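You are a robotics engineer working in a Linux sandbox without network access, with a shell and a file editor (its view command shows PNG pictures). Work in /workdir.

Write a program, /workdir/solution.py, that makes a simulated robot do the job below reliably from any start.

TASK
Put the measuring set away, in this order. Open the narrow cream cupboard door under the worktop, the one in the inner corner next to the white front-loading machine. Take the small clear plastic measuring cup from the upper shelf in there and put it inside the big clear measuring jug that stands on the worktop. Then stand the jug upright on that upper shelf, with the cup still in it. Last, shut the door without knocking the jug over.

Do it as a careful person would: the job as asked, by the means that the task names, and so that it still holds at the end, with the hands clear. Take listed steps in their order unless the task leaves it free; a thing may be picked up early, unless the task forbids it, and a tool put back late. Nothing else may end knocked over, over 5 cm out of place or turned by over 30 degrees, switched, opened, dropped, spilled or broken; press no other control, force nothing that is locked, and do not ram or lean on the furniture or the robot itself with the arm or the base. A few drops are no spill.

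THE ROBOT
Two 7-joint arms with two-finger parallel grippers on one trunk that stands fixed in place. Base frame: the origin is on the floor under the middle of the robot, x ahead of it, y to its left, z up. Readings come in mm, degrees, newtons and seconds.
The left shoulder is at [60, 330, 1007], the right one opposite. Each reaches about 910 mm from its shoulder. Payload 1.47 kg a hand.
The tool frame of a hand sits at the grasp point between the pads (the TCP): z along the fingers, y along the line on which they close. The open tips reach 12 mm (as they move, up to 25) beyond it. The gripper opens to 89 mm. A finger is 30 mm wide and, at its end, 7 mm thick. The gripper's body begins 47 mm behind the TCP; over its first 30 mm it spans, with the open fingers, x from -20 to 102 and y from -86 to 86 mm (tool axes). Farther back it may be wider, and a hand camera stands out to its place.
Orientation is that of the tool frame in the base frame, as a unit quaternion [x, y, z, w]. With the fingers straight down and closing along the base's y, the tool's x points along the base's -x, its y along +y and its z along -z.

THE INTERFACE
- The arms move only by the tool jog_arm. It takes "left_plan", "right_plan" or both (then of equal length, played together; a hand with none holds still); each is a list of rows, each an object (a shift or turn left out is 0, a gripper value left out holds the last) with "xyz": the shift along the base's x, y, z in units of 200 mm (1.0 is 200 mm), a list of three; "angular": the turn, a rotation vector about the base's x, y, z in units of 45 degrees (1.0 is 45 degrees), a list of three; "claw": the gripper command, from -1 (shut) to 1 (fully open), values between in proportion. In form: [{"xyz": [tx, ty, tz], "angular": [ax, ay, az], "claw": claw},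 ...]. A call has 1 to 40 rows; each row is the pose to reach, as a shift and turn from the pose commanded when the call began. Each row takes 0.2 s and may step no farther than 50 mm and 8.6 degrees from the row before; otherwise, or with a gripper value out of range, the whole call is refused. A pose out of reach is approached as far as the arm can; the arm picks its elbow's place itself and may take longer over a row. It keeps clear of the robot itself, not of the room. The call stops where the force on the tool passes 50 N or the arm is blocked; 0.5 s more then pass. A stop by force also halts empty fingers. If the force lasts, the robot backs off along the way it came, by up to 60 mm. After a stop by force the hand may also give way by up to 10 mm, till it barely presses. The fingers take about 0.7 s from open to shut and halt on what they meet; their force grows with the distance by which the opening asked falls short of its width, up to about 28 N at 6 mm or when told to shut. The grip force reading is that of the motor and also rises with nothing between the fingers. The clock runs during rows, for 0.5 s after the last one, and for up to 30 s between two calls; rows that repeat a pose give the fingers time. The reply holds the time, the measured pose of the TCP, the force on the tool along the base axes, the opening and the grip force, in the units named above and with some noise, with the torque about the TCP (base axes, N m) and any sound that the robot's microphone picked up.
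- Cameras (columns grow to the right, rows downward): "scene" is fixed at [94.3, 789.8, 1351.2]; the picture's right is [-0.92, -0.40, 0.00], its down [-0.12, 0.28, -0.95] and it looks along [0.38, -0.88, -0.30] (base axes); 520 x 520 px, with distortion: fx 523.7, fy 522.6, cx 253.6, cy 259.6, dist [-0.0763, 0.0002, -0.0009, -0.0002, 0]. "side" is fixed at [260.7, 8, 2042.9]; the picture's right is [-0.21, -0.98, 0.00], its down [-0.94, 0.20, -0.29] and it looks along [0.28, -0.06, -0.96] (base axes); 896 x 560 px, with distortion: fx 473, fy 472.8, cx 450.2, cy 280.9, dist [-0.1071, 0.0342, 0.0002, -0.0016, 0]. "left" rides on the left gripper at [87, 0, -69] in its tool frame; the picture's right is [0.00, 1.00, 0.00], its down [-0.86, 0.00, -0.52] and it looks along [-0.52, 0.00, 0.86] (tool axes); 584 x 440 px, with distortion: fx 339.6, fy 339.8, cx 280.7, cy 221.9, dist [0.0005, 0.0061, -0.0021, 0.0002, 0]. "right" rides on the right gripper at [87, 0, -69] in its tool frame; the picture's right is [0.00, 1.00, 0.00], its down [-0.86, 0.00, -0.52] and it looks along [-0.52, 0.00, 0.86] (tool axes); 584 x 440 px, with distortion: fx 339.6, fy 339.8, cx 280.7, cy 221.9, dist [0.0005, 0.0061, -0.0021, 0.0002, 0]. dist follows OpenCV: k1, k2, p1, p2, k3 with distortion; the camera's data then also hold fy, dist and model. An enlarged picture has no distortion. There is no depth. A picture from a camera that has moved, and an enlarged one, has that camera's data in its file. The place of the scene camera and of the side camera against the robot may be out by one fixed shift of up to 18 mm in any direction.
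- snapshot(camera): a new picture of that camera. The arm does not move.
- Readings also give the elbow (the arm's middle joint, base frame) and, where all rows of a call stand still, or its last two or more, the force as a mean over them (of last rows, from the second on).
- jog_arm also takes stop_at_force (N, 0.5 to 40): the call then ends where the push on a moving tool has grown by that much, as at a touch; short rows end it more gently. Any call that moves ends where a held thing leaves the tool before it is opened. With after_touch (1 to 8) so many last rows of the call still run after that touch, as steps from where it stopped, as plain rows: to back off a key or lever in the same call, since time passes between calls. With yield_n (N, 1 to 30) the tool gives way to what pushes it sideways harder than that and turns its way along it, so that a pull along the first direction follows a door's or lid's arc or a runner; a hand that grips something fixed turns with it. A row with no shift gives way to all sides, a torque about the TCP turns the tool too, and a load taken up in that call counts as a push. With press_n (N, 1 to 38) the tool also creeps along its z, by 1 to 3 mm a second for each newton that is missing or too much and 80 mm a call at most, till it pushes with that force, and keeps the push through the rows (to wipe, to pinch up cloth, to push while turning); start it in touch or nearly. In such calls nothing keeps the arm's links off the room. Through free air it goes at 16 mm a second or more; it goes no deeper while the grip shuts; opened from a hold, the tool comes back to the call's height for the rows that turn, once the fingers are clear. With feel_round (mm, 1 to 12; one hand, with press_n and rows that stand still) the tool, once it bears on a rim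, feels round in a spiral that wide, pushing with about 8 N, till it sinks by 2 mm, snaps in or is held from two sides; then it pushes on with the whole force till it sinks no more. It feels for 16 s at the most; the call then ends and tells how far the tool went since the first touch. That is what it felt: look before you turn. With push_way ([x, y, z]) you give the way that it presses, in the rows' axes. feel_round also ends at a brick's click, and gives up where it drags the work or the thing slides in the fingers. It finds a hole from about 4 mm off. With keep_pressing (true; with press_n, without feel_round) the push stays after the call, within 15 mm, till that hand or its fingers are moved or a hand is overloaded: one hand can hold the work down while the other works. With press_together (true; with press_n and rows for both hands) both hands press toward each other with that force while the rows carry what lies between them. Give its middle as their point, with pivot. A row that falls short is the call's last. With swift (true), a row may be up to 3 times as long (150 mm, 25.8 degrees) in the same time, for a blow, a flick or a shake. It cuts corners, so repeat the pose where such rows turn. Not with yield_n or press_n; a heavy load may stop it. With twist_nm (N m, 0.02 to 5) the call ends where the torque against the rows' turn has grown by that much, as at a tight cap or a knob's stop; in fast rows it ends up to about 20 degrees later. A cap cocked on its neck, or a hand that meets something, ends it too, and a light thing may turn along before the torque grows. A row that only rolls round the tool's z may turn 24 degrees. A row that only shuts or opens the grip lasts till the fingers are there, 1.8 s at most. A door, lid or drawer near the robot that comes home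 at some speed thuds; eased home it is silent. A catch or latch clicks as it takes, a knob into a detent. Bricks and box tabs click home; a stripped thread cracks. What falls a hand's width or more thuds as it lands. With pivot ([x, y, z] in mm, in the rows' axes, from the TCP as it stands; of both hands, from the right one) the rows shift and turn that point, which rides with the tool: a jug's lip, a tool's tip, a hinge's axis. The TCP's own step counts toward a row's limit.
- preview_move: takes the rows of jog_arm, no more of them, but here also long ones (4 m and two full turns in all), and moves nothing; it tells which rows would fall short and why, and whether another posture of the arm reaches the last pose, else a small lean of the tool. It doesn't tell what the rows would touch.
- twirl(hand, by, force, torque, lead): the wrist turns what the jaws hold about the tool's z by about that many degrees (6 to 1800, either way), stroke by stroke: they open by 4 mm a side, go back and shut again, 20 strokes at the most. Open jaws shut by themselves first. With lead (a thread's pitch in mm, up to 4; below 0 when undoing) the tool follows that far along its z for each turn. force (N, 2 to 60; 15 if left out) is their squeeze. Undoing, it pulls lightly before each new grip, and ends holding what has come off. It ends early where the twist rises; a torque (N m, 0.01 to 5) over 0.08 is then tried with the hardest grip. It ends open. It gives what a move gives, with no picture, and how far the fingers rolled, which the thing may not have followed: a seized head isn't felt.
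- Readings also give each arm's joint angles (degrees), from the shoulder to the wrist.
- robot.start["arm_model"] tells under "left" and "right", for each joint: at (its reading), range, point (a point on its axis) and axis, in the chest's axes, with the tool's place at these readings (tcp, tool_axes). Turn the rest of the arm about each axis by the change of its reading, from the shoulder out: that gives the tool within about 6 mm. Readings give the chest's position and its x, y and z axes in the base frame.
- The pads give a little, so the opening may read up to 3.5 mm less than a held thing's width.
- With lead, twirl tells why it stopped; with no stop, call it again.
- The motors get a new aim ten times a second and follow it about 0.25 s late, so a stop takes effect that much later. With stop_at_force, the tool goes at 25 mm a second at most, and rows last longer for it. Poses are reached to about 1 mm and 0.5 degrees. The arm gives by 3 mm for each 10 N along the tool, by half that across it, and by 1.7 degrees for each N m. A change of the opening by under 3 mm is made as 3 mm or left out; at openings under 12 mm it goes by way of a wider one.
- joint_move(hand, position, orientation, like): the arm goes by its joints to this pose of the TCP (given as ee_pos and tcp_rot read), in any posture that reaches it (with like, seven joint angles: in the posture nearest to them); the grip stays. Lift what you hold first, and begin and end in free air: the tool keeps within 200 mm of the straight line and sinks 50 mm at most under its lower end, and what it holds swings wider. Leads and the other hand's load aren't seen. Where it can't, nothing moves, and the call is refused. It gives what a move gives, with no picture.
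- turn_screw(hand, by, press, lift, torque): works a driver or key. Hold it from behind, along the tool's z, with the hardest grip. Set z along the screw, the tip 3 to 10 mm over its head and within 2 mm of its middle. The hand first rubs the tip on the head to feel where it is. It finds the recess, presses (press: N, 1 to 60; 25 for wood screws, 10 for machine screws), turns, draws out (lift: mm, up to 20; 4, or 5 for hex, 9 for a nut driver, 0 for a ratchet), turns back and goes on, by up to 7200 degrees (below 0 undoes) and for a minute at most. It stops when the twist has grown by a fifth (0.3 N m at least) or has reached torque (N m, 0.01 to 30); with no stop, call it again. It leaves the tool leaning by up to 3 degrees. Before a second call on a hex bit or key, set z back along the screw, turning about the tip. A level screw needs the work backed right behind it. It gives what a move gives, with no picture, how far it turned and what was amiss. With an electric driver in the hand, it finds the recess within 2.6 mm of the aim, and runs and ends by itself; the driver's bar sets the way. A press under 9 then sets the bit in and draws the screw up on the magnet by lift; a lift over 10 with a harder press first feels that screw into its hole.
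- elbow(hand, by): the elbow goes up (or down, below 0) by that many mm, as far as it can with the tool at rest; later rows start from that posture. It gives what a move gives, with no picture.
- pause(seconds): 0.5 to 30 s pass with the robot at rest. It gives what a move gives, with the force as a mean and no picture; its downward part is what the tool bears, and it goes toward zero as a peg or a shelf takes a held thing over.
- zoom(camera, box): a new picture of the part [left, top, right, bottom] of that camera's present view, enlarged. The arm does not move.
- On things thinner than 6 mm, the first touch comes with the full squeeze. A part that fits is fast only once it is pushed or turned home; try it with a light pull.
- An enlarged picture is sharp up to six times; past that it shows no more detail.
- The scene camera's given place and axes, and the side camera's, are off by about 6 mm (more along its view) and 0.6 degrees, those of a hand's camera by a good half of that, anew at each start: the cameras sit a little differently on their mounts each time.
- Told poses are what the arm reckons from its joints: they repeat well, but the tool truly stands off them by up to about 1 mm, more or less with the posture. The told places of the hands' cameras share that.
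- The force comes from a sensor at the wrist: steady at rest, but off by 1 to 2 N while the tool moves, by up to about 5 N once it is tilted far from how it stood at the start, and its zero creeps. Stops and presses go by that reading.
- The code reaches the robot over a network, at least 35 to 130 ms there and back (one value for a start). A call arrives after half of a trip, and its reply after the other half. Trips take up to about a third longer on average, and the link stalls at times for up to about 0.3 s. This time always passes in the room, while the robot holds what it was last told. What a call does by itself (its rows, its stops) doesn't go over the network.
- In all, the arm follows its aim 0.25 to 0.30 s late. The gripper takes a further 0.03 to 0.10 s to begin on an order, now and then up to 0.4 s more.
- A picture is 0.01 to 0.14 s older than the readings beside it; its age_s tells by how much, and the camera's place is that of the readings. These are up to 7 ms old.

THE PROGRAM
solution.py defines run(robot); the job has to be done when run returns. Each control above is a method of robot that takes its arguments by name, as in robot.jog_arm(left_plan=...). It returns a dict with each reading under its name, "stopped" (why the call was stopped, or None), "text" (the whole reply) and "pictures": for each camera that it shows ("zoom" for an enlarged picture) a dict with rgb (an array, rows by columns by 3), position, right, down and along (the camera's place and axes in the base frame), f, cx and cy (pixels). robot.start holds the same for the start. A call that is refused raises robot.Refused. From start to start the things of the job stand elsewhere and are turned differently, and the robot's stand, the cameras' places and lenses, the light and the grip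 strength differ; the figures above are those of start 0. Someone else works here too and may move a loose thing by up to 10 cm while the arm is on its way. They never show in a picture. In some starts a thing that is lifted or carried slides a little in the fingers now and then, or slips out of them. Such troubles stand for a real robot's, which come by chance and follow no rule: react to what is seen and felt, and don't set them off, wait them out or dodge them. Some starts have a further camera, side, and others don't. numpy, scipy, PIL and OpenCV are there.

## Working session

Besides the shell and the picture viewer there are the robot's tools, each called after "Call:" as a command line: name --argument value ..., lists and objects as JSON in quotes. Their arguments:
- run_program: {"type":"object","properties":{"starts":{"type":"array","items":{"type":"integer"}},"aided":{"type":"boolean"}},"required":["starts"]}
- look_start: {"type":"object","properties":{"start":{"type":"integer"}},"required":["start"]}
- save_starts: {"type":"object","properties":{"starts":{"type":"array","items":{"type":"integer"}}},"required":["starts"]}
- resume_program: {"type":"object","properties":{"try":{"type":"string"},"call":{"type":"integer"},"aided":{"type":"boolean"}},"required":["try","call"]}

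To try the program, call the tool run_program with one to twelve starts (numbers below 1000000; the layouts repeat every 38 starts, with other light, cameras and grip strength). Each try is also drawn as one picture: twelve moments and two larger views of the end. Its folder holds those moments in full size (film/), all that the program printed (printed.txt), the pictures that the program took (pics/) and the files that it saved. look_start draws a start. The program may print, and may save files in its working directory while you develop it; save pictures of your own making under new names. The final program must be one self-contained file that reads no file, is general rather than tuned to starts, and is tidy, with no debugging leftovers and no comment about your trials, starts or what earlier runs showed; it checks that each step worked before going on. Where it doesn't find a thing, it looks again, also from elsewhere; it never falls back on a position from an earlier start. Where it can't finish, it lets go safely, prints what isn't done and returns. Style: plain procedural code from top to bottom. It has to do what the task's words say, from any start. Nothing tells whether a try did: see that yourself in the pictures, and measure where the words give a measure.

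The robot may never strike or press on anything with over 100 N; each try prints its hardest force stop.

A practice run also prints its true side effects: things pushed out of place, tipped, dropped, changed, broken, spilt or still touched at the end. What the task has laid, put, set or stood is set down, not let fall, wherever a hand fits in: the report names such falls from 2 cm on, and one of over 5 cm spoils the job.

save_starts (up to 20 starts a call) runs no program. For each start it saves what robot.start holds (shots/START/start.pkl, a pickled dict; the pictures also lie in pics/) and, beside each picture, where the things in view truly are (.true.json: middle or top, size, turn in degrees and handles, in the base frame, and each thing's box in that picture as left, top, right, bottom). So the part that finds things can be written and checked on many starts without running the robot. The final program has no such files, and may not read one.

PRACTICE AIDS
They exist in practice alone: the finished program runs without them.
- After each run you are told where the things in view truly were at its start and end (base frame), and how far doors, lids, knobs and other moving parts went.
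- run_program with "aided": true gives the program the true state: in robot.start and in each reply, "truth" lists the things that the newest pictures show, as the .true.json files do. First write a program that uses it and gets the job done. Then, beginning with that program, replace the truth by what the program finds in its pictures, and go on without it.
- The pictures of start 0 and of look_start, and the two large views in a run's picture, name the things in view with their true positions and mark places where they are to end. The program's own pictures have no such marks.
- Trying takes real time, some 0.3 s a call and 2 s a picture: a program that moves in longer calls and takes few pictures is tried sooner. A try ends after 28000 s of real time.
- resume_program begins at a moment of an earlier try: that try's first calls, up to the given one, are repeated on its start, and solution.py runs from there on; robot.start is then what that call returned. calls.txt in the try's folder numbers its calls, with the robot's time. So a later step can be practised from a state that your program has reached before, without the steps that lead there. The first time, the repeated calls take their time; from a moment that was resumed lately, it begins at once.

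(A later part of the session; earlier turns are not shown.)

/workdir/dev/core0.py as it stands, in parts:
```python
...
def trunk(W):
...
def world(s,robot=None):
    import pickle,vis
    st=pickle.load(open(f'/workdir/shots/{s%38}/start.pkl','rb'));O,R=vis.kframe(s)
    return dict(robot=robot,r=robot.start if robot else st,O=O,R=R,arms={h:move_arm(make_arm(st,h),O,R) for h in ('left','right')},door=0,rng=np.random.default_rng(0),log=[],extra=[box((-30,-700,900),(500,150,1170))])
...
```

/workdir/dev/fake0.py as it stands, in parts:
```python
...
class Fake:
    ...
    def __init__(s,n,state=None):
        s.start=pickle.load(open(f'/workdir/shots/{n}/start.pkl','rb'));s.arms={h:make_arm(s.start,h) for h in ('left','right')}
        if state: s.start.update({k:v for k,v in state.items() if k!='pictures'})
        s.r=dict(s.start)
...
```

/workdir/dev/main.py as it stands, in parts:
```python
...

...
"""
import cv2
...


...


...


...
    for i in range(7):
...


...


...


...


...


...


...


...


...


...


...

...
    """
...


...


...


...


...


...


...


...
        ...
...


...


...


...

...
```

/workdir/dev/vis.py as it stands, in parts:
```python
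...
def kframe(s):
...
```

View /workdir/dev/m1.png

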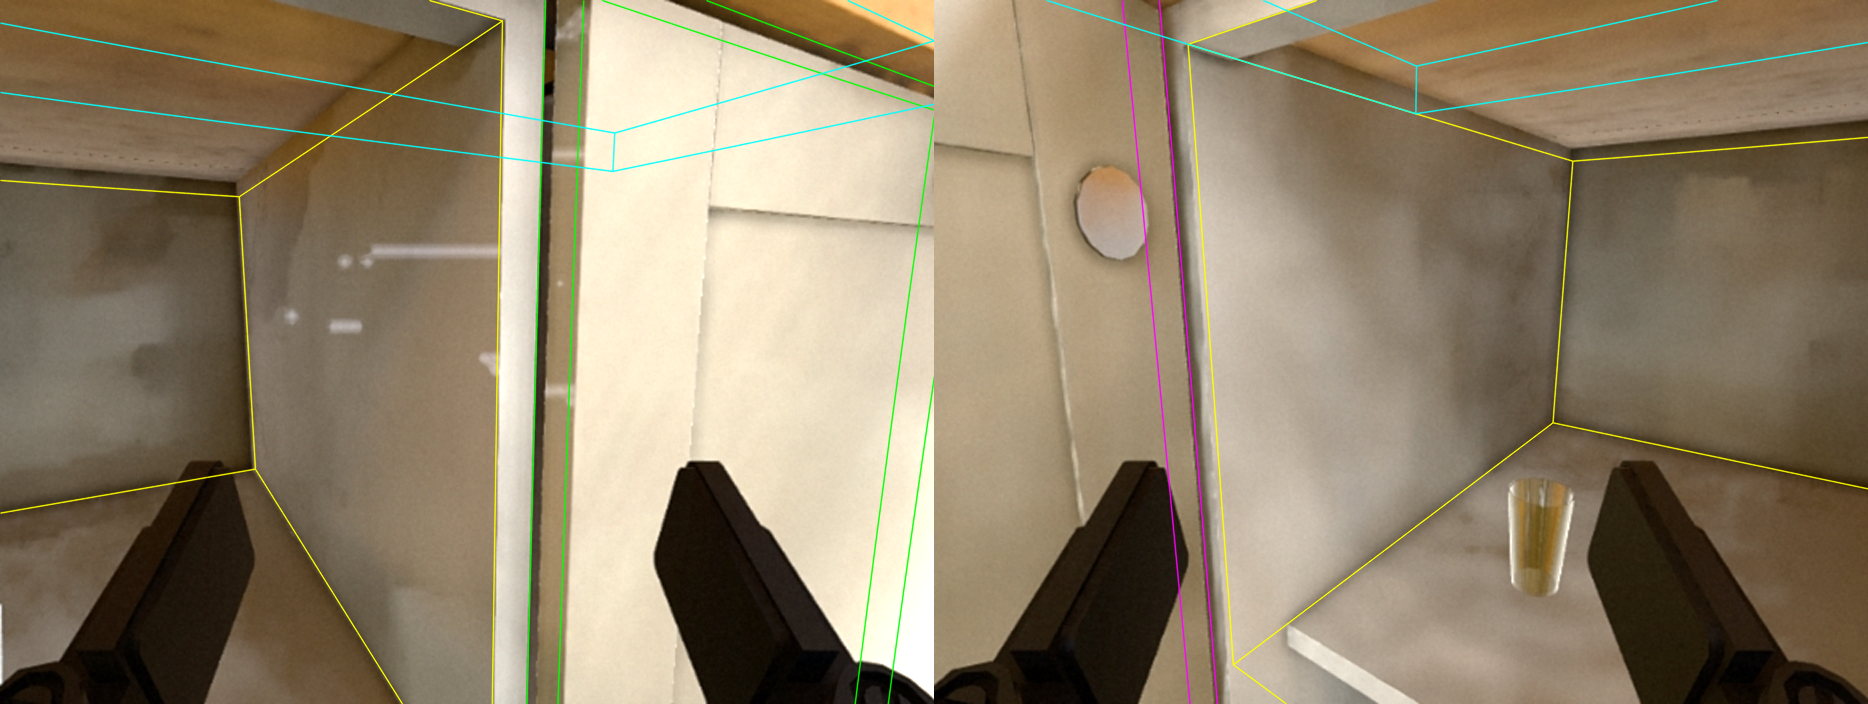

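```bash
mkdir -p /workdir/dev/src && cd /workdir/dev/src && cat > 10_head.py <<'E'
"""Put the measuring set away: open the corner cupboard, put the small cup into the jug,
stand the jug on the upper shelf and shut the door.

Lengths are in mm, angles in degrees, poses are 4x4 matrices. All work is done in the room frame,
which is found from the pictures: its origin is on the floor under the door's hinge, x points into
the cupboard, y to the left (toward the white machine) and z up.
"""
import cv2
import numpy as np
from scipy import ndimage, optimize
from scipy.spatial.transform import Rotation

SIDES = ("left", "right")

# The furniture.
WORKTOP, WORKTOP_UNDERSIDE, SHELF = 936.0, 896.0, 533.0
WORKTOP_CORNER = np.array([-22.0, 42.0])
DOOR_WIDTH, DOOR_THICKNESS, DOOR_TOP, DOOR_WIDEST = 368.0, 18.0, 892.0, 70.0
KNOB, KNOB_WIDTH = np.array([-24.0, -331.0, 852.0]), 33.0
FURNITURE = [
    ((-22, -1095, 896), (690, 700, 936)),       # worktop over the cupboard
    ((-2500, 42, 0), (0, 700, 945)),            # worktop over the machines
    ((-1300, -15, 0), (0, 700, 860)),           # machines with their controls
    ((-1300, -55, 220), (-100, 700, 720)),      # their doors
    ((-2500, 320, 1380), (300, 700, 2400)),     # wall cupboards
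    ((-2500, 400, 0), (700, 900, 2400)),        # wall and what stands along it
    ((-2, -1070, 0), (600, -369, 900)),         # next cupboard
    ((-42, -830, 832), (0, -770, 872)),         # its knob
    ((19, -400, 0), (600, -351, 900)),          # right wall of the corner cupboard
    ((19, -18, 0), (600, 700, 900)),            # left wall
    ((19, -400, 875), (600, 0, 900)),           # top rail
    ((63, -400, 0), (600, 0, 533)),             # upper shelf
]
DOOR = [((0, -DOOR_WIDTH, 170), (DOOR_THICKNESS, 0, DOOR_TOP)), ((-38, -348, 835), (0, -314, 869))]

# The loose things, in frames at the middle of their feet; the jug's x points to its handle.
CUP_HEIGHT, CUP_FOOT, CUP_RIM = 75.0, 17.5, 22.5
JUG_HEIGHT, JUG_FOOT, JUG_RIM, JUG_FLOOR = 145.0, 52.0, 60.0, 6.0
POSTS = {"cup": [(0, 24, 75)], "jug": [(0, 62, 145), (-45, 28, 145), (85, 18, 135)], "plant": [(0, 110, 230)]}
LOADS = {"cup": [(0, 0, 35, 24), (0, 0, 62, 25)],
         "jug": [(0, 0, 78, 60), (0, 0, 125, 62), (-50, 0, 135, 24), (88, 0, 115, 18), (90, 0, 45, 18)]}

# The robot: boxes in the base frame, rows of balls (link, from, to, radius) on the upright arm,
# measured from its shoulder, and balls (x, y, z, radius) in the tool frame.
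TRUNK = [((-145, -480, 675), (172, 480, 740)), ((-90, -90, 0), (90, 90, 700)),
         ((-140, -30, 700), (-80, 30, 1600)), ((-150, -100, 1520), (0, 100, 1635))]
ARM = [(0, (0, 0, -110), (0, 0, 0), 48), (0, (0, 50, 0), (0, 50, 0), 50),
       (1, (0, 75, 0), (0, 75, 100), 50), (1, (0, 38, 145), (0, 38, 145), 48), (1, (0, 0, 125), (0, 0, 200), 47),
       (2, (25, 10, 245), (52, 20, 293), 47), (2, (52, -25, 293), (52, -25, 293), 47),
       (3, (52, -65, 293), (0, -55, 375), 45), (3, (-10, -25, 415), (-10, -25, 415), 43),
       (3, (-25, 0, 405), (-25, 0, 500), 42),
       (4, (-25, -20, 535), (-25, -52, 595), 36),
       (5, (-25, -45, 635), (-25, 25, 635), 41), (5, (-62, 10, 655), (-62, 10, 655), 42),
       (5, (-101, 0, 625), (-101, 0, 720), 41)]
HAND = [(0, 14, -130, 40), (0, -14, -130, 40), (0, 24, -98, 33), (0, -24, -98, 33), (0, 32, -68, 24),
        (0, -32, -68, 24), (0, 0, -68, 24), (-36, 0, -108, 27), (94, 0, -81, 22), (62, 0, -105, 14)]
ARM_BALLS = np.array([(link, *centre, radius) for link, a, b, radius in ARM
                      for centre in np.linspace(a, b, 1 + int(np.ceil(np.linalg.norm(np.subtract(a, b)) / radius)))])
WIDE_OPEN = 89.0

# Margins of a planned motion: the least that is accepted, and what counts as ample.
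LEAST, AMPLE = 10.0, 30.0


# ---------------------------------------------------------------- poses

def shift(x=0.0, y=0.0, z=0.0):
    x, y, z = np.broadcast_arrays(x, y, z)
    pose = np.tile(np.eye(4), x.shape + (1, 1))
    pose[..., :3, 3] = np.stack([x, y, z], -1)
    return pose


def spin(axis, degrees):
    i, j = {"x": (1, 2), "y": (2, 0), "z": (0, 1)}[axis]
    angle = np.radians(degrees)
    pose = np.tile(np.eye(4), np.shape(angle) + (1, 1))
    pose[..., i, i] = pose[..., j, j] = np.cos(angle)
    pose[..., j, i] = np.sin(angle)
    pose[..., i, j] = -np.sin(angle)
    return pose


def aim(yaw, pitch, roll=0.0):
    """A tool that points along yaw and pitch degrees below level; with no roll its camera is on top."""
    return spin("z", yaw) @ spin("y", np.add(pitch, 90)) @ spin("z", np.add(roll, 180))


def apply(pose, points):
    return points @ np.swapaxes(pose[..., :3, :3], -1, -2) + pose[..., None, :3, 3]


def difference(a, b):
    """The shift and the rotation vector that lead from pose a to pose b."""
    turn = b[..., :3, :3] @ np.swapaxes(a[..., :3, :3], -1, -2)
    vector = Rotation.from_matrix(turn.reshape(-1, 3, 3)).as_rotvec(degrees=True)
    return b[..., :3, 3] - a[..., :3, 3], vector.reshape(turn.shape[:-1])


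def between(a, b, step=25.0, turn_step=5.0):
    """Poses on the straight way from a (left out) to b."""
    move, turn = difference(a, b)
    count = max(1, int(np.ceil(max(np.linalg.norm(move) / step, np.linalg.norm(turn) / turn_step))))
    part = np.arange(1, count + 1)[:, None] / count
    poses = shift(*(a[:3, 3] + part * move).T)
    poses[:, :3, :3] = Rotation.from_rotvec(part * turn, degrees=True).as_matrix() @ a[:3, :3]
    return poses


# ---------------------------------------------------------------- kinematics

def upright_arm(start, side):
    """The arm's joint axes and tool pose in the base frame with all joints at zero."""
    model = start["arm_model"][side]
    points = np.array(model["point"]) + start["chest position"]
    axes = np.array(model["axis"]) / np.linalg.norm(model["axis"], axis=1)[:, None]
    tool = shift(*np.add(model["tcp"], start["chest position"]))
    tool[:3, :3] = Rotation.from_matrix(np.transpose(model["tool_axes"])).as_matrix()
    for i in range(7):
        back = np.eye(4)
        back[:3, :3] = Rotation.from_rotvec(-axes[i] * model["at"][i], degrees=True).as_matrix()
        back = shift(*points[i]) @ back @ shift(*-points[i])
        points[i:], axes[i:], tool = apply(back, points[i:]), axes[i:] @ back[:3, :3].T, back @ tool
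    return {"points": points, "axes": axes, "tool": tool, "balls": ARM_BALLS[:, 1:4] + points[0],
            "range": np.transpose(model["range"])}


def set_room(job, room):
    """Take the room frame's pose in the base frame, and express both arms in the room frame."""
    base = np.linalg.inv(room)
    job["room"], job["base"], job["arms"] = room, base, {}
    for side in SIDES:
        arm = upright_arm(job["start"], side)
        job["arms"][side] = {"points": apply(base, arm["points"]), "axes": arm["axes"] @ base[:3, :3].T,
                             "tool": base @ arm["tool"], "balls": apply(base, arm["balls"]), "range": arm["range"]}


def link_frames(arm, joints):
    """For many postures at once: each link's turn, and where its joint's point has gone."""
    sines, cosines = np.sin(np.radians(joints)), np.cos(np.radians(joints))
    turn = np.tile(np.eye(3), (len(joints), 1))
    point = np.tile(arm["points"][0], len(joints))
    turns, points = [], []
    for i, (x, y, z) in enumerate(arm["axes"]):
        point = point + turn @ (arm["points"][i] - arm["points"][max(i - 1, 0)])
        cross = np.array([[0, -z, y], [z, 0, -x], [-y, x, 0]])
        once = turn @ cross
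        turn = turn + sines[:, i].repeat(3)[:, None] * once + (1 - cosines[:, i]).repeat(3)[:, None] * (once @ cross)
        turns.append(turn)
        points.append(point)
    return turns, points


def forward(arm, joints):
    """Tool poses and Jacobians (lengths in units of 300 mm) of many postures."""
    turns, points = link_frames(arm, joints)
    pose = shift(*(points[6] + turns[6] @ (arm["tool"][:3, 3] - arm["points"][6])).reshape(-1, 3).T)
    pose[:, :3, :3] = (turns[6] @ arm["tool"][:3, :3]).reshape(-1, 3, 3)
    axes = np.stack([turn @ axis for turn, axis in zip(turns, arm["axes"])], -1).reshape(-1, 3, 7)
    levers = (pose[:, :3, 3:] - np.stack(points, -1).reshape(-1, 3, 7)) / 300
    return pose, np.concatenate([np.cross(axes, levers, axis=1), axes], 1)


def least_motion(jacobian, error, damping=1e-4):
    """The smallest joint motion that takes up the error, and how far the posture is from a singular one."""
    transposed = np.swapaxes(jacobian, 1, 2)
    inverse = np.linalg.inv(jacobian @ transposed + np.reshape(damping, (-1, 1, 1)) * np.eye(6))
    return np.degrees(transposed @ (inverse @ error[..., None]))[..., 0], np.einsum("nii->n", inverse) ** -0.5


def solve(arm, joints, poses):
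    """Postures that reach the poses, searched from the given ones, and which of them got there."""
    for _ in range(22):
        reached, jacobian = forward(arm, joints)
        move, turn = difference(reached, poses)
        error = np.hstack([move / 300, np.radians(turn)])
        size = np.linalg.norm(error, axis=1)
        change = least_motion(jacobian, error, 1e-4 + 0.02 * size ** 2)[0]
        change *= 35 / np.maximum(35, np.abs(change).max(1, keepdims=True))
        joints = np.clip(joints + change, arm["range"][0] + 6, arm["range"][1] - 6)
    return joints, size < 3e-3


def follow(arm, joints, ways):
    """The postures that jog_arm goes through along ways of tool poses, and their distance from singular."""
    joints = np.broadcast_to(joints, (len(ways), 7))
    postures, eases = [], []
    for poses in np.swapaxes(ways, 0, 1):
        for _ in range(2):
            reached, jacobian = forward(arm, joints)
            turn = poses[:, :3, :3] @ np.swapaxes(reached[:, :3, :3], 1, 2)
            turn = (turn - np.swapaxes(turn, 1, 2))[:, [2, 0, 1], [1, 2, 0]] / 2
            error = np.hstack([(poses[:, :3, 3] - reached[:, :3, 3]) / 300, turn])
            change, ease = least_motion(jacobian, error)
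            joints = joints + change.clip(-25, 25)
        postures.append(joints)
        eases.append(ease - np.maximum(np.linalg.norm(error, axis=1) - 0.05, 0))
    return np.stack(postures, 1), np.stack(eases, 1)


def elbow_height(arm, joints):
    return link_frames(arm, joints)[1][3][2::3]


def swing(arm, joints, amounts, steps=5):
    """The postures gone through as the elbow is raised (or lowered) by so many degrees of joint motion."""
    poses = forward(arm, joints)[0][:, None]
    postures, eases = [], []
    for _ in range(steps):
        free = np.linalg.svd(forward(arm, joints)[1])[2][:, -1]
        free *= np.sign(elbow_height(arm, joints + free) - elbow_height(arm, joints))[:, None]
        ahead = joints + free * amounts[:, None] / steps
        steep = elbow_height(arm, ahead + free) - elbow_height(arm, ahead) > 0.5
        steep &= elbow_height(arm, joints + free) - elbow_height(arm, joints) > 0.5
        posture, ease = follow(arm, np.where(steep[:, None], ahead, joints), poses)
        joints = posture[:, 0]
        postures.append(joints)
        eases.append(ease[:, 0])
    return np.stack(postures, 1), np.stack(eases, 1)


E
cat > 20_plan.py <<'E'
# ---------------------------------------------------------------- clearance

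def tip_reach(gap):
    """How far the finger tips stand beyond the TCP at this opening."""
    return 25 - 13 * (gap / WIDE_OPEN) ** 2


def finger_balls(gap):
    tip = tip_reach(gap)
    return [(x, sign * (gap / 2 + out), tip - back, radius) for sign in (1, -1) for x, out, back, radius in
            ((8, 3, 7, 7), (-8, 3, 7, 7), (0, 3, 28, 14), (0, 12, 55, 15), (0, 28, 80, 15))]


def body_balls(arm, joints, riding):
    """Centres (3, postures, balls) and radii of the arm's balls and of those that ride with the tool."""
    turns, points = link_frames(arm, joints)
    parts = [(turns[i] @ (arm["balls"][ARM_BALLS[:, 0] == i] - arm["points"][i]).T + points[i][:, None])
             for i in range(6)]
    local = np.swapaxes(apply(arm["tool"], riding[..., :3]) - arm["points"][6], -1, -2)
    parts.append((turns[6].reshape(-1, 3, 3) @ local).reshape(3 * len(joints), -1) + points[6][:, None])
    centres = np.hstack(parts).reshape(len(joints), 3, -1).transpose(1, 0, 2)
    radii = np.concatenate([ARM_BALLS[:, 4], riding.reshape(-1, *riding.shape[-2:])[0, :, 3]])
    return np.ascontiguousarray(centres, np.float32), radii.astype(np.float32)


def box_distance(centres, boxes):
    nearest = np.float32(1e4)
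    for low, high in boxes:
        x, y, z = (np.abs(c - (a + b) / 2) - (b - a) / 2 for c, a, b in zip(centres, low, high))
        outside = np.sqrt(np.maximum(x, 0) ** 2 + np.maximum(y, 0) ** 2 + np.maximum(z, 0) ** 2)
        nearest = np.minimum(nearest, outside + np.minimum(np.maximum(np.maximum(x, y), z), 0))
    return nearest


def thing_distance(centres, name, pose):
    nearest = np.float32(1e4)
    for along, radius, height in POSTS[name]:
        x, y, z = apply(pose, np.array([[along, 0, height / 2]]))[0].tolist()
        out = np.sqrt((centres[0] - x) ** 2 + (centres[1] - y) ** 2) - radius
        over = np.abs(centres[2] - z) - height / 2
        outside = np.sqrt(np.maximum(out, 0) ** 2 + np.maximum(over, 0) ** 2)
        nearest = np.minimum(nearest, outside + np.minimum(np.maximum(out, over), 0))
    return nearest


def ball_distance(a, a_radii, b, b_radii):
    squares = (a * a).sum(0)[:, :, None] + (b * b).sum(0)[:, None] - 2 * a.transpose(1, 2, 0) @ b.transpose(1, 0, 2)
    return ((np.sqrt(np.maximum(squares, 0)) - b_radii).min(2) - a_radii).min(1)


def margins(job, side, postures, eases, gap, load=None, door=None, busy=()):
    """How much room each posture (ways, steps) has: to the room, the robot, its limits and singularities.

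    The hand's way is known better than the arm's, so its distances count more. The hand may touch the
    things that it is busy with; the door only with its fingers.
    """
    arm, other = job["arms"][side], SIDES[side == "left"]
    joints = postures.reshape(-1, 7)
    riding = np.array(HAND + finger_balls(gap))
    hand, fingers, held = len(ARM_BALLS), len(ARM_BALLS) + len(HAND), len(ARM_BALLS) + len(riding)
    if load is not None:
        load = np.broadcast_to(load, (len(postures),) + load.shape[-2:]).repeat(postures.shape[1], 0)
        riding = np.concatenate([np.broadcast_to(riding, (len(joints),) + riding.shape), load], 1)
    centres, radii = body_balls(arm, joints, riding)

    angle = np.radians(np.broadcast_to(job["door"] if door is None else door, postures.shape[:2]))
    sine, cosine = (f(angle).reshape(-1, 1).astype(np.float32) for f in (np.sin, np.cos))
    x, y, z = centres
    room = box_distance((cosine * x - sine * y, sine * x + cosine * y, z), DOOR)
    if "door" in busy:
        room[:, fingers:held] = 1e4
    room = np.minimum(room, box_distance(centres, FURNITURE + job["unseen"]))
    for name, pose in job["things"].items():
        count = hand if name in busy else len(radii)
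        room[:, :count] = np.minimum(room[:, :count], thing_distance(centres[:, :, :count], name, pose))
    room -= radii
    if busy:
        room[:, hand:] *= 2
        room[:, fingers:held] *= 2

    link = np.concatenate([ARM_BALLS[:, 0], np.full(len(radii) - hand, 6)])
    frame = job["room"].astype(np.float32)
    in_base = np.tensordot(frame[:3, :3], centres[:, :, link > 0], 1) + frame[:3, 3, None, None]
    resting = body_balls(job["arms"][other], job["resting"][other][None], np.array(HAND + finger_balls(WIDE_OPEN)))
    outer, inner, middle = link >= 5, link <= 1, (link == 2) | (link == 3)
    least = np.min([
        room[:, link > 0].min(1),
        (box_distance(in_base, TRUNK) - radii[link > 0]).min(1) - 10,
        ball_distance(centres[:, :, link > 1][:, :, ::2], radii[link > 1][::2], resting[0][:, :, ::2], resting[1][::2]) - 45,
        ball_distance(centres[:, :, outer], radii[outer], centres[:, :, inner], radii[inner]) - 10,
        ball_distance(centres[:, :, hand:], radii[hand:], centres[:, :, middle], radii[middle]) - 5,
        3 * (np.minimum(joints - arm["range"][0], arm["range"][1] - joints).min(1) - 4),
        400 * (eases.ravel() - 0.08)], 0)
    return least.reshape(postures.shape[:2])


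# ---------------------------------------------------------------- planning

def make_task(ways, gap, key=0, liking=0.0, load=None, door=None, busy=()):
    """Alternative ways (choices, steps, 4, 4) of doing one thing; key is the step that is hardest to reach."""
    return {"ways": ways, "gap": gap, "key": key, "liking": np.broadcast_to(liking, len(ways)),
            "load": load, "door": door, "busy": busy}


def task_margins(job, side, task, choices, joints):
    """The least margin along each chosen way when it is begun in the given posture."""
    postures, eases = follow(job["arms"][side], joints, task["ways"][choices])
    load = None if task["load"] is None else task["load"][choices]
    return margins(job, side, postures, eases, task["gap"], load, task["door"], task["busy"]).min(1)


def options(job, side, task, tries=3000):
    """Choices that this arm can carry out, each with a posture to begin in and its margin."""
    arm, key = job["arms"][side], task["key"]
    near = np.linalg.norm(task["ways"][:, key, :3, 3] - arm["points"][0], axis=1) < 908
    if not near.any():
        return np.zeros(0, int), np.zeros((0, 7)), np.zeros(0)
    choices = np.resize(job["random"].permutation(np.flatnonzero(near)), tries)
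    joints, solved = solve(arm, job["random"].uniform(*arm["range"], (tries, 7)), task["ways"][choices, key])
    choices, joints, room = choices[solved], joints[solved], np.zeros(0)
    if len(choices):
        load = None if task["load"] is None else task["load"][choices]
        door = None if task["door"] is None else task["door"][key]
        room = margins(job, side, joints[:, None], np.ones(len(joints)), task["gap"], load, door, task["busy"])[:, 0]
        choices, joints, room = choices[room > LEAST], joints[room > LEAST], room[room > LEAST]
    if len(choices):
        joints = follow(arm, joints, task["ways"][choices, key::-1])[0][:, -1]
        room = task_margins(job, side, task, choices, joints)
    return choices[room > LEAST], joints[room > LEAST], room[room > LEAST]


def keep_upright(poses, up):
    """Tip the poses so that the direction up (tool frame) points straight up."""
    now = poses[:, :3, :3] @ up
    axis = np.cross(now, [0, 0, 1])
    axis *= (np.arccos(now[:, 2].clip(-1, 1)) / (np.linalg.norm(axis, axis=1) + 1e-9))[:, None]
    poses[:, :3, :3] = Rotation.from_rotvec(axis).as_matrix() @ poses[:, :3, :3]


def free_margins(job, side, postures, eases):
    """Margins of travel from the present posture, with what the hand holds, allowing for the gaps between steps."""
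    load = None if job["held"] is None else load_balls(*job["held"])
    room = margins(job, side, postures, eases, job["travel gap"], load)
    strides = np.abs(np.diff(postures, axis=1, prepend=postures[:, :1])) @ [4, 4, 3, 3, 1.5, 1.5, 0.7]
    leaving = np.maximum(AMPLE - room[:, :1], 0) * np.maximum(1 - strides.cumsum(1) / 150, 0)
    return room + leaving - np.maximum(strides - 25, 0) / 2, strides.sum(1)


def load_balls(name, grasp):
    """The balls of a thing in the tool frame; grasp is the tool's pose in the thing's frame."""
    balls = np.array(LOADS[name], float)
    centres = apply(np.linalg.inv(grasp), balls[:, :3])
    return np.concatenate([centres, np.broadcast_to(balls[:, 3:], centres.shape[:-1] + (1,))], -1)


def try_routes(job, side, task, choices, goals, shapes):
    """Play through routes to the goal postures: swing the elbow, follow a curve, swing it again, do the task."""
    arm, count = job["arms"][side], len(goals)
    first, first_ease = swing(arm, np.tile(joints_of(job, side), (count, 1)), shapes[:, 14])
    part = (0.5 - 0.5 * np.cos(np.linspace(0.2, np.pi, 40)))[:, None]
    begin, end = first[:, -1:], goals[:, None]
    curve = begin + part * (end - begin)
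    curve += 4 * part * (1 - part) * ((1 - part) * shapes[:, None, :7] + part * shapes[:, None, 7:14])
    poses = forward(arm, curve.reshape(-1, 7))[0]
    if job["held"] is not None:
        keep_upright(poses, job["held"][1][2, :3])
    poses = poses.reshape(count, -1, 4, 4)
    middle, middle_ease = follow(arm, first[:, -1], poses)
    last, last_ease = swing(arm, middle[:, -1], shapes[:, 15])
    postures = np.concatenate([first, middle, last], 1)
    room, length = free_margins(job, side, postures, np.hstack([first_ease, middle_ease, last_ease]))
    at_work = task_margins(job, side, task, choices, last[:, -1])
    least = np.minimum(room.min(1), at_work)
    score = (np.minimum(least, AMPLE) + np.minimum(at_work, AMPLE) + np.minimum(room.min(1), AMPLE + 10) / 2
             + task["liking"][choices] - np.maximum(60 - room, 0).mean(1) / 2 - length / 120)
    return score, least, poses, postures


def plan_route(job, side, task, choices, goals, room):
    """Breed routes to the beginning of the task; the best one, or None if none has room enough."""
    random, count = job["random"], 80
    far = np.abs(goals - joints_of(job, side)) @ [4, 4, 3, 3, 1.5, 1.5, 0.7]
    merit = 2 * np.minimum(room, AMPLE) + task["liking"][choices] - far / 40
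    best, parents, parent_shapes, stale = None, None, None, 0
    for generation in range(30):
        odds = np.exp((merit - merit.max()) / (5 + generation))
        picks = random.choice(len(goals), count, p=odds / odds.sum())
        shapes = random.normal(size=(count, 16)) * random.uniform(0, 50, (count, 1))
        shapes[:, 14:] *= random.random((count, 2)) < 0.5
        if parents is not None:
            heirs = np.arange(60) % len(parents)
            picks[:60], shapes[:60] = parents[heirs], parent_shapes[heirs] + shapes[:60] * 0.4
            shapes[:len(parents)] = parent_shapes
        score, least, poses, postures = try_routes(job, side, task, choices[picks], goals[picks], shapes)
        order = np.argsort(-score)[:8]
        parents, parent_shapes, top = picks[order], shapes[order], order[0]
        stale = stale + 1 if best is not None and score[top] < best["score"] + 1 else 0
        best = {"score": score[top], "least": least[top], "choice": choices[picks[top]], "poses": poses[top],
                "postures": postures[top]}
        if best["least"] > LEAST and (stale >= 4 or generation >= 2 and best["least"] > min(AMPLE, room.max()) - 4):
            break
    return best if best["least"] > LEAST else None


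E
cat > 30_move.py <<'E'
# ---------------------------------------------------------------- moving

def joints_of(job, side):
    return np.array(job["reading"][side + "_joint angles"], float)


def gap_of(job, side):
    return job["reading"][side + "_finger_gap"]


def force_on(job, side):
    return job["base"][:3, :3] @ job["reading"][side + "_force"]


def tool_pose(job, side):
    pose = shift(*job["reading"][side + "_ee_pos"])
    pose[:3, :3] = Rotation.from_quat(job["reading"][side + "_tcp_rot"]).as_matrix()
    return job["base"] @ pose


def jog(job, side, poses, **stops):
    """One call of jog_arm through the poses; tells whether it ran to its end."""
    moves, turns = difference(job["room"] @ tool_pose(job, side), job["room"] @ poses)
    rows = [{"xyz": (move / 200).tolist(), "angular": (turn / 45).tolist()} for move, turn in zip(moves, turns)]
    job["reading"] = job["robot"].jog_arm(**{side + "_plan": rows}, **stops)
    return job["reading"]["stopped"] is None


def glide(job, side, poses, speed=30.0, **stops):
    """Move through the poses at up to speed mm a row, easing in and out; tells whether it got to the end."""
    way = [tool_pose(job, side)]
    for pose in np.reshape(poses, (-1, 4, 4)):
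        way.extend(between(way[-1], pose, 1.0, 0.2))
    rows, done = [], 0
    while done < len(way) - 1:
        done += int(min(speed, 3 + np.sqrt(20 * done), 2 + np.sqrt(12 * (len(way) - done))))
        rows.append(way[min(done, len(way) - 1)])
    return all(jog(job, side, part, **stops) for part in np.array_split(rows, (len(rows) + 39) // 40))


def set_gap(job, side, gap):
    job["reading"] = job["robot"].jog_arm(**{side + "_plan": [{"claw": float(2 * gap / WIDE_OPEN - 1)}]})
    return gap_of(job, side)


def set_elbow(job, side, posture):
    arm = job["arms"][side]
    for _ in range(3):
        now = joints_of(job, side)
        rise = float(np.diff(elbow_height(arm, np.array([now, posture])))[0])
        if abs(rise) < 3 or np.abs(posture - now).max() < 2.5:
            return
        job["reading"] = job["robot"].elbow(hand=side, by=rise)


def settle_elbow(job, side, task, choice):
    """Swing the elbow to where the chosen way has the most room; tells whether that is enough."""
    amounts = np.linspace(-80, 80, 41)
    postures, eases = swing(job["arms"][side], np.tile(joints_of(job, side), (len(amounts), 1)), amounts)
    room = np.minimum(free_margins(job, side, postures, eases)[0].min(1),
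                      task_margins(job, side, task, np.full(len(amounts), choice), postures[:, -1]))
    best = np.argmax(np.minimum(room, AMPLE) - np.abs(amounts) / 10)
    if room[best] > LEAST - 2:
        set_elbow(job, side, postures[best, -1])
    return room[best] > LEAST - 2


def drive(job, side, task, route):
    """Go along a planned route, checking on the way that the rest of it still has room."""
    arm = job["arms"][side]
    if job["held"] is None and abs(gap_of(job, side) - job["travel gap"]) > 4:
        set_gap(job, side, job["travel gap"])
    set_elbow(job, side, route["postures"][4])
    for part in np.array_split(route["poses"], 2):
        if free_margins(job, side, *follow(arm, joints_of(job, side), part[None]))[0].min() < LEAST - 4:
            return False
        if not glide(job, side, part, 38 if job["held"] is None else 28):
            return False
    move, turn = difference(tool_pose(job, side), route["poses"][-1])
    return np.linalg.norm(move) < 8 and np.linalg.norm(turn) < 3 and settle_elbow(job, side, task, route["choice"])


def still_held(job, side):
    return abs(gap_of(job, side) - job["held gap"]) < max(2.0, 0.3 * job["held gap"])


def reach_with(job, side, task, found=None):
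    """Bring one hand to the beginning of one of the task's ways; that choice, or None."""
    job["travel gap"] = task["gap"] if job["held"] is None else job["held gap"]
    for attempt in range(4):
        if job["held"] is not None and not still_held(job, side):
            return None
        if found is None or attempt:
            found = options(job, side, task)
        route = plan_route(job, side, task, *found) if len(found[0]) else None
        if route is None and attempt:
            return None
        if route is not None:
            job["parked"].discard(side)
            arrived = drive(job, side, task, route)
            job["resting"][side] = joints_of(job, side)
            if arrived:
                return route["choice"]
    return None


def parking_postures(job, side):
    """Folded postures, turned to various sides, and how well each keeps out of the corner."""
    postures = np.array([[turn, lean, 0, bend, 0, 105, roll] for turn in range(-100, 41, 10) for lean in (-35, -20)
                         for bend in (75, 90) for roll in (-130, -70, 0, 70, 130)], float)
    places = forward(job["arms"][side], postures)[0][:, :2, 3]
    return postures, np.minimum(np.linalg.norm(places - [-100, -300], axis=1), 620) / 5 - np.abs(postures[:, 0]) / 10


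def park(job, side):
    if side not in job["parked"]:
        postures, liking = parking_postures(job, side)
        ways = forward(job["arms"][side], postures)[0][:, None]
        if reach_with(job, side, make_task(ways, gap_of(job, side), liking=liking)) is not None:
            job["parked"].add(side)


def options_alone(job, side, task, tries=3000):
    """The options that an arm has once the other one is parked."""
    other = SIDES[side == "left"]
    if other in job["parked"]:
        return options(job, side, task, tries)
    postures, liking = parking_postures(job, other)
    return options({**job, "resting": {other: postures[np.argmax(liking)]}}, side, task, tries)


def reach(job, task):
    """Bring the hand that suits the task best to its beginning; the hand and the choice, or two None."""
    ranked = []
    for side in sorted(SIDES, key=lambda s: s in job["parked"]):
        choices, _, room = found = options_alone(job, side, task)
        if len(choices):
            merit = 2 * np.minimum(room, AMPLE) + task["liking"][choices]
            ranked.append((merit.max() + np.log(len(choices)) - 12 * (side in job["parked"]), side, found))
            if len(job["parked"]) == 1 and merit.max() > 2 * AMPLE + task["liking"].max() - 12:
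                break
    for _, side, found in sorted(ranked, key=lambda entry: -entry[0]):
        park(job, SIDES[side == "left"])
        choice = reach_with(job, side, task, found)
        if choice is not None:
            return side, choice
    return None, None


E
cat > 50_door.py <<'E'
# ---------------------------------------------------------------- the door

def draw(job, count, *ranges):
    """Random columns, one for each (low, high)."""
    return [job["random"].uniform(low, high, (count, 1)) for low, high in ranges]


def widest_door(job):
    """How far the door can open before it comes near the robot's trunk."""
    angles = np.arange(30, DOOR_WIDEST + 1)
    edge = apply(job["room"] @ spin("z", -angles), np.array([[0, -DOOR_WIDTH, 710], [DOOR_THICKNESS, -DOOR_WIDTH, 710]]))
    clear = np.minimum.accumulate(box_distance(edge.T, TRUNK).min(0)) > 12
    return float(angles[clear].max(initial=30))


def knob_task(job, end):
    """Come up to the knob, draw the door to the angle end, and back off."""
    yaw, pitch, roll = draw(job, 300, (-20, 20), (0, 28), (-180, 180))
    door = np.concatenate([np.full(3, job["door"]), np.linspace(job["door"], end, 7), np.full(2, end)])
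    back = np.array([75, 50, 25] + [0] * 7 + [22, 45]) + 14
    ways = spin("z", -door) @ shift(*KNOB) @ aim(yaw, pitch, roll) @ shift(z=-back)
    return make_task(ways, 56, 3, -(np.abs(yaw) + pitch)[:, 0] / 4, door=door, busy=("door",))


def pushing_poses(door, face, radius, height, turn):
    """Poses of shut fingers that just touch the door's outer (face -1) or inner (face 1) side at these angles."""
    local = spin("z", door) @ turn
    tip = tip_reach(0)
    corners = apply(local, np.array([[x, y, z] for x in (-15, 15) for y in (-7, 7) for z in np.linspace(-45, 0, 10)]))
    nearest = np.where(corners[..., 2] + height[..., None] < DOOR_TOP + 3, face * corners[..., 0], 1e3).min(-1)
    return (spin("z", -door) @ shift(DOOR_THICKNESS * (face > 0) - face * nearest, -radius, height) @ local
            @ shift(z=-tip))


def widen_task(job, end):
    """Dip the fingers behind the top of the door, sweep it to the angle end, and lift them out."""
    yaw, follow_door, pitch, roll, radius = draw(job, 400, (-180, 180), (0, 1), (55, 90), (-180, 180), (270, 335))
    sweep = np.linspace(job["door"] - 5, end, 12)
    hand = np.concatenate([np.full(3, sweep[0]), sweep, np.full(4, end - 3)])
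    door = np.maximum(np.maximum.accumulate(hand), job["door"])
    lift = np.array([90, 60, 30] + [0] * 13 + [30, 60, 90])
    turn = aim(yaw - follow_door * (hand - end), pitch, roll)
    ways = shift(z=lift) @ pushing_poses(hand, 1, radius, np.full(1, DOOR_TOP - 24), turn)
    return make_task(ways, 0, 3, pitch[:, 0] / 8, door=door, busy=("door",))


def shut_task(job, end):
    """Dip the fingers before the door, push it to the angle end, and back off."""
    yaw, last_yaw, pitch, last_pitch, roll, radius, drop = draw(
        job, 600, (-90, 90), (-60, 60), (35, 90), (15, 50 if end < 10 else 90), (-180, 180), (200, 275), (40, 90))
    part = np.concatenate([np.zeros(3), np.linspace(0, 1, 16), np.ones(2)])
    hand = job["door"] + 5 + part * (end - job["door"] - 5) + np.array([0] * 19 + [6, 12])
    door = np.minimum(np.minimum.accumulate(hand), job["door"])
    lift = np.array([90, 60, 30] + [0] * 18)
    turn = aim(yaw + part * (last_yaw - yaw), pitch + part * (last_pitch - pitch), roll)
    height = DOOR_TOP - 26 - part * (drop - 26) * (end < 10)
    ways = shift(z=lift) @ pushing_poses(hand, -1, radius, height, turn)
    liking = radius / 10 - np.abs(last_yaw) / 6 - np.abs(last_yaw - yaw) / 20
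    return make_task(ways, 0, 18, liking[:, 0], door=door, busy=("door",))


E
cd .. && cat > build.sh <<'E'
#!/bin/bash
cat /workdir/dev/src/*.py > /workdir/dev/main.py
E
chmod +x build.sh && ./build.sh && cat > sim.py <<'E'
"""Kinematic stand-in for offline plan tests."""
import pickle,time,numpy as np,vis
import main as M
from scipy.spatial.transform import Rotation as Rot
def room_of(s):
    O,R=vis.kframe(s);X=np.eye(4);X[:3,:3]=R;X[:3,3]=O;return X
def new_job(robot,s):
    st=pickle.load(open(f'/workdir/shots/{s%38}/start.pkl','rb'))
    job={'robot':robot,'start':st,'reading':robot.start,'random':np.random.default_rng(s),'door':0.0,'things':{},'unseen':[],'held':None,'held gap':0,'travel gap':89,'parked':set()}
    job['resting']={h:M.joints_of(job,h) for h in M.SIDES}
    M.set_room(job,room_of(s));return job
class Fake:
    class Refused(Exception): pass
    def __init__(s,n):
        s.start=pickle.load(open(f'/workdir/shots/{n}/start.pkl','rb'));s.arms={h:M.upright_arm(s.start,h) for h in M.SIDES};s.r=dict(s.start);s.width=0;s.calls=0
    def put(s,h,q):
        X=M.forward(s.arms[h],q[None])[0][0];s.r[h+'_joint angles']=q.tolist();s.r[h+'_ee_pos']=X[:3,3].tolist();s.r[h+'_tcp_rot']=Rot.from_matrix(X[:3,:3]).as_quat().tolist()
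    def jog_arm(s,**kw):
        s.r=r=dict(s.r);s.calls+=1;r['stopped']=None
        for h in s.arms:
            if h+'_plan' not in kw: continue
            rows=kw[h+'_plan'];p=np.array(r[h+'_ee_pos']);T=Rot.from_quat(r[h+'_tcp_rot']).as_matrix()
            X=M.shift(*np.array([p+200*np.array(x.get('xyz',[0,0,0])) for x in [{}]+rows]).T);X[:,:3,:3]=[Rot.from_rotvec(45.*np.array(x.get('angular',[0,0,0])),degrees=True).as_matrix()@T for x in [{}]+rows]
            a,b=M.difference(X[:-1],X[1:]);assert len(rows)<=40 and np.linalg.norm(a,axis=1).max()<=50 and np.linalg.norm(b,axis=1).max()<=8.6
            s.put(h,M.follow(s.arms[h],np.array(r[h+'_joint angles']),X[None])[0][0,-1]);r['clock']=round(r['clock']+.2*len(rows)+.6,1)
            if 'claw' in rows[-1]: r[h+'_finger_gap']=max(s.width,(rows[-1]['claw']+1)*44.5)
        return r
    def elbow(s,hand,by):
        s.r=dict(s.r);a=s.arms[hand];q=np.array(s.r[hand+'_joint angles']);A=np.linspace(-120,120,241);s.calls+=1
        Q=M.swing(a,np.tile(q,(241,1)),A)[0][:,-1];s.put(hand,Q[np.argmin(np.abs(M.elbow_height(a,Q)-M.elbow_height(a,q[None])-by))]);s.r['clock']+=1.1;return s.r
E
cat > t2.py <<'E'
from sim import *
np.set_printoptions(precision=0,suppress=True,linewidth=200)
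for s in (0,1,2,6,9,12,13,19,22,24,26,29):
    job=new_job(Fake(s),s);job['unseen']=[((-30,-700,900),(500,150,1170))];W=M.widest_door(job);out=[];t=time.time()
    for name,d,f in (('knob',0,lambda:M.knob_task(job,26)),('widen',26,lambda:M.widen_task(job,W)),('shut',W,lambda:M.shut_task(job,0))):
        job['door']=d;task=f()
        out.append((name,[(len(c),int(r.max(initial=0))) for c,q,r in (M.options_alone(job,h,task) for h in M.SIDES)]))
    print(s,W,out,round(time.time()-t,1))
E
export OMP_NUM_THREADS=1; python3 t2.py
```

```text
0 70.0 [('knob', [(83, 68), (182, 74)]), ('widen', [(66, 51), (55, 47)]), ('shut', [(29, 50), (21, 31)])] 1.8
1 70.0 [('knob', [(76, 60), (170, 74)]), ('widen', [(67, 49), (44, 54)]), ('shut', [(24, 43), (34, 50)])] 1.8
2 70.0 [('knob', [(142, 51), (230, 63)]), ('widen', [(0, 0), (31, 50)]), ('shut', [(10, 22), (0, 0)])] 1.8
6 70.0 [('knob', [(171, 60), (235, 66)]), ('widen', [(49, 46), (59, 50)]), ('shut', [(29, 57), (31, 40)])] 1.9
9 70.0 [('knob', [(250, 70), (9, 27)]), ('widen', [(59, 53), (3, 17)]), ('shut', [(32, 51), (0, 0)])] 1.7
12 70.0 [('knob', [(168, 61), (101, 57)]), ('widen', [(76, 52), (17, 44)]), ('shut', [(46, 49), (0, 0)])] 1.8
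13 70.0 [('knob', [(5, 17), (0, 0)]), ('widen', [(39, 37), (7, 20)]), ('shut', [(16, 48), (0, 0)])] 1.8
19 70.0 [('knob', [(195, 65), (147, 60)]), ('widen', [(61, 57), (20, 50)]), ('shut', [(25, 52), (0, 0)])] 1.8
22 70.0 [('knob', [(145, 51), (251, 71)]), ('widen', [(36, 40), (59, 59)]), ('shut', [(32, 38), (46, 48)])] 1.8
24 70.0 [('knob', [(151, 62), (191, 69)]), ('widen', [(64, 47), (33, 45)]), ('shut', [(29, 49), (6, 17)])] 1.8
26 60.0 [('knob', [(0, 0), (0, 0)]), ('widen', [(13, 22), (0, 0)]), ('shut', [(4, 18), (0, 0)])] 1.7
29 70.0 [('knob', [(115, 56), (142, 66)]), ('widen', [(46, 66), (16, 46)]), ('shut', [(24, 43), (1, 18)])] 1.8
```

```bash
cd /workdir; ls; ls dev dev/src; ls runs; cat dev/build.sh; wc -l dev/src/*.py
```

```text
dev
pics
runs
shots
solution.py
start0
dev:
__pycache__
base.py
build.sh
core0.py
fake0.py
kin.py
kin0.py
m1.png
m2.png
main.py
mont.py
ov.py
probe.py
sim.py
src
summ.py
t1.py
t2.py
vis.py

dev/src:
10_head.py
20_plan.py
30_move.py
50_door.py
003_start0
004_start2
005_start2
006_start18
007_start2
008_start0
009_start0
010_start0
011_start0
#!/bin/bash
cat /workdir/dev/src/*.py > /workdir/dev/main.py
  221 dev/src/10_head.py
  204 dev/src/20_plan.py
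  149 dev/src/30_move.py
   61 dev/src/50_door.py
  635 total
```

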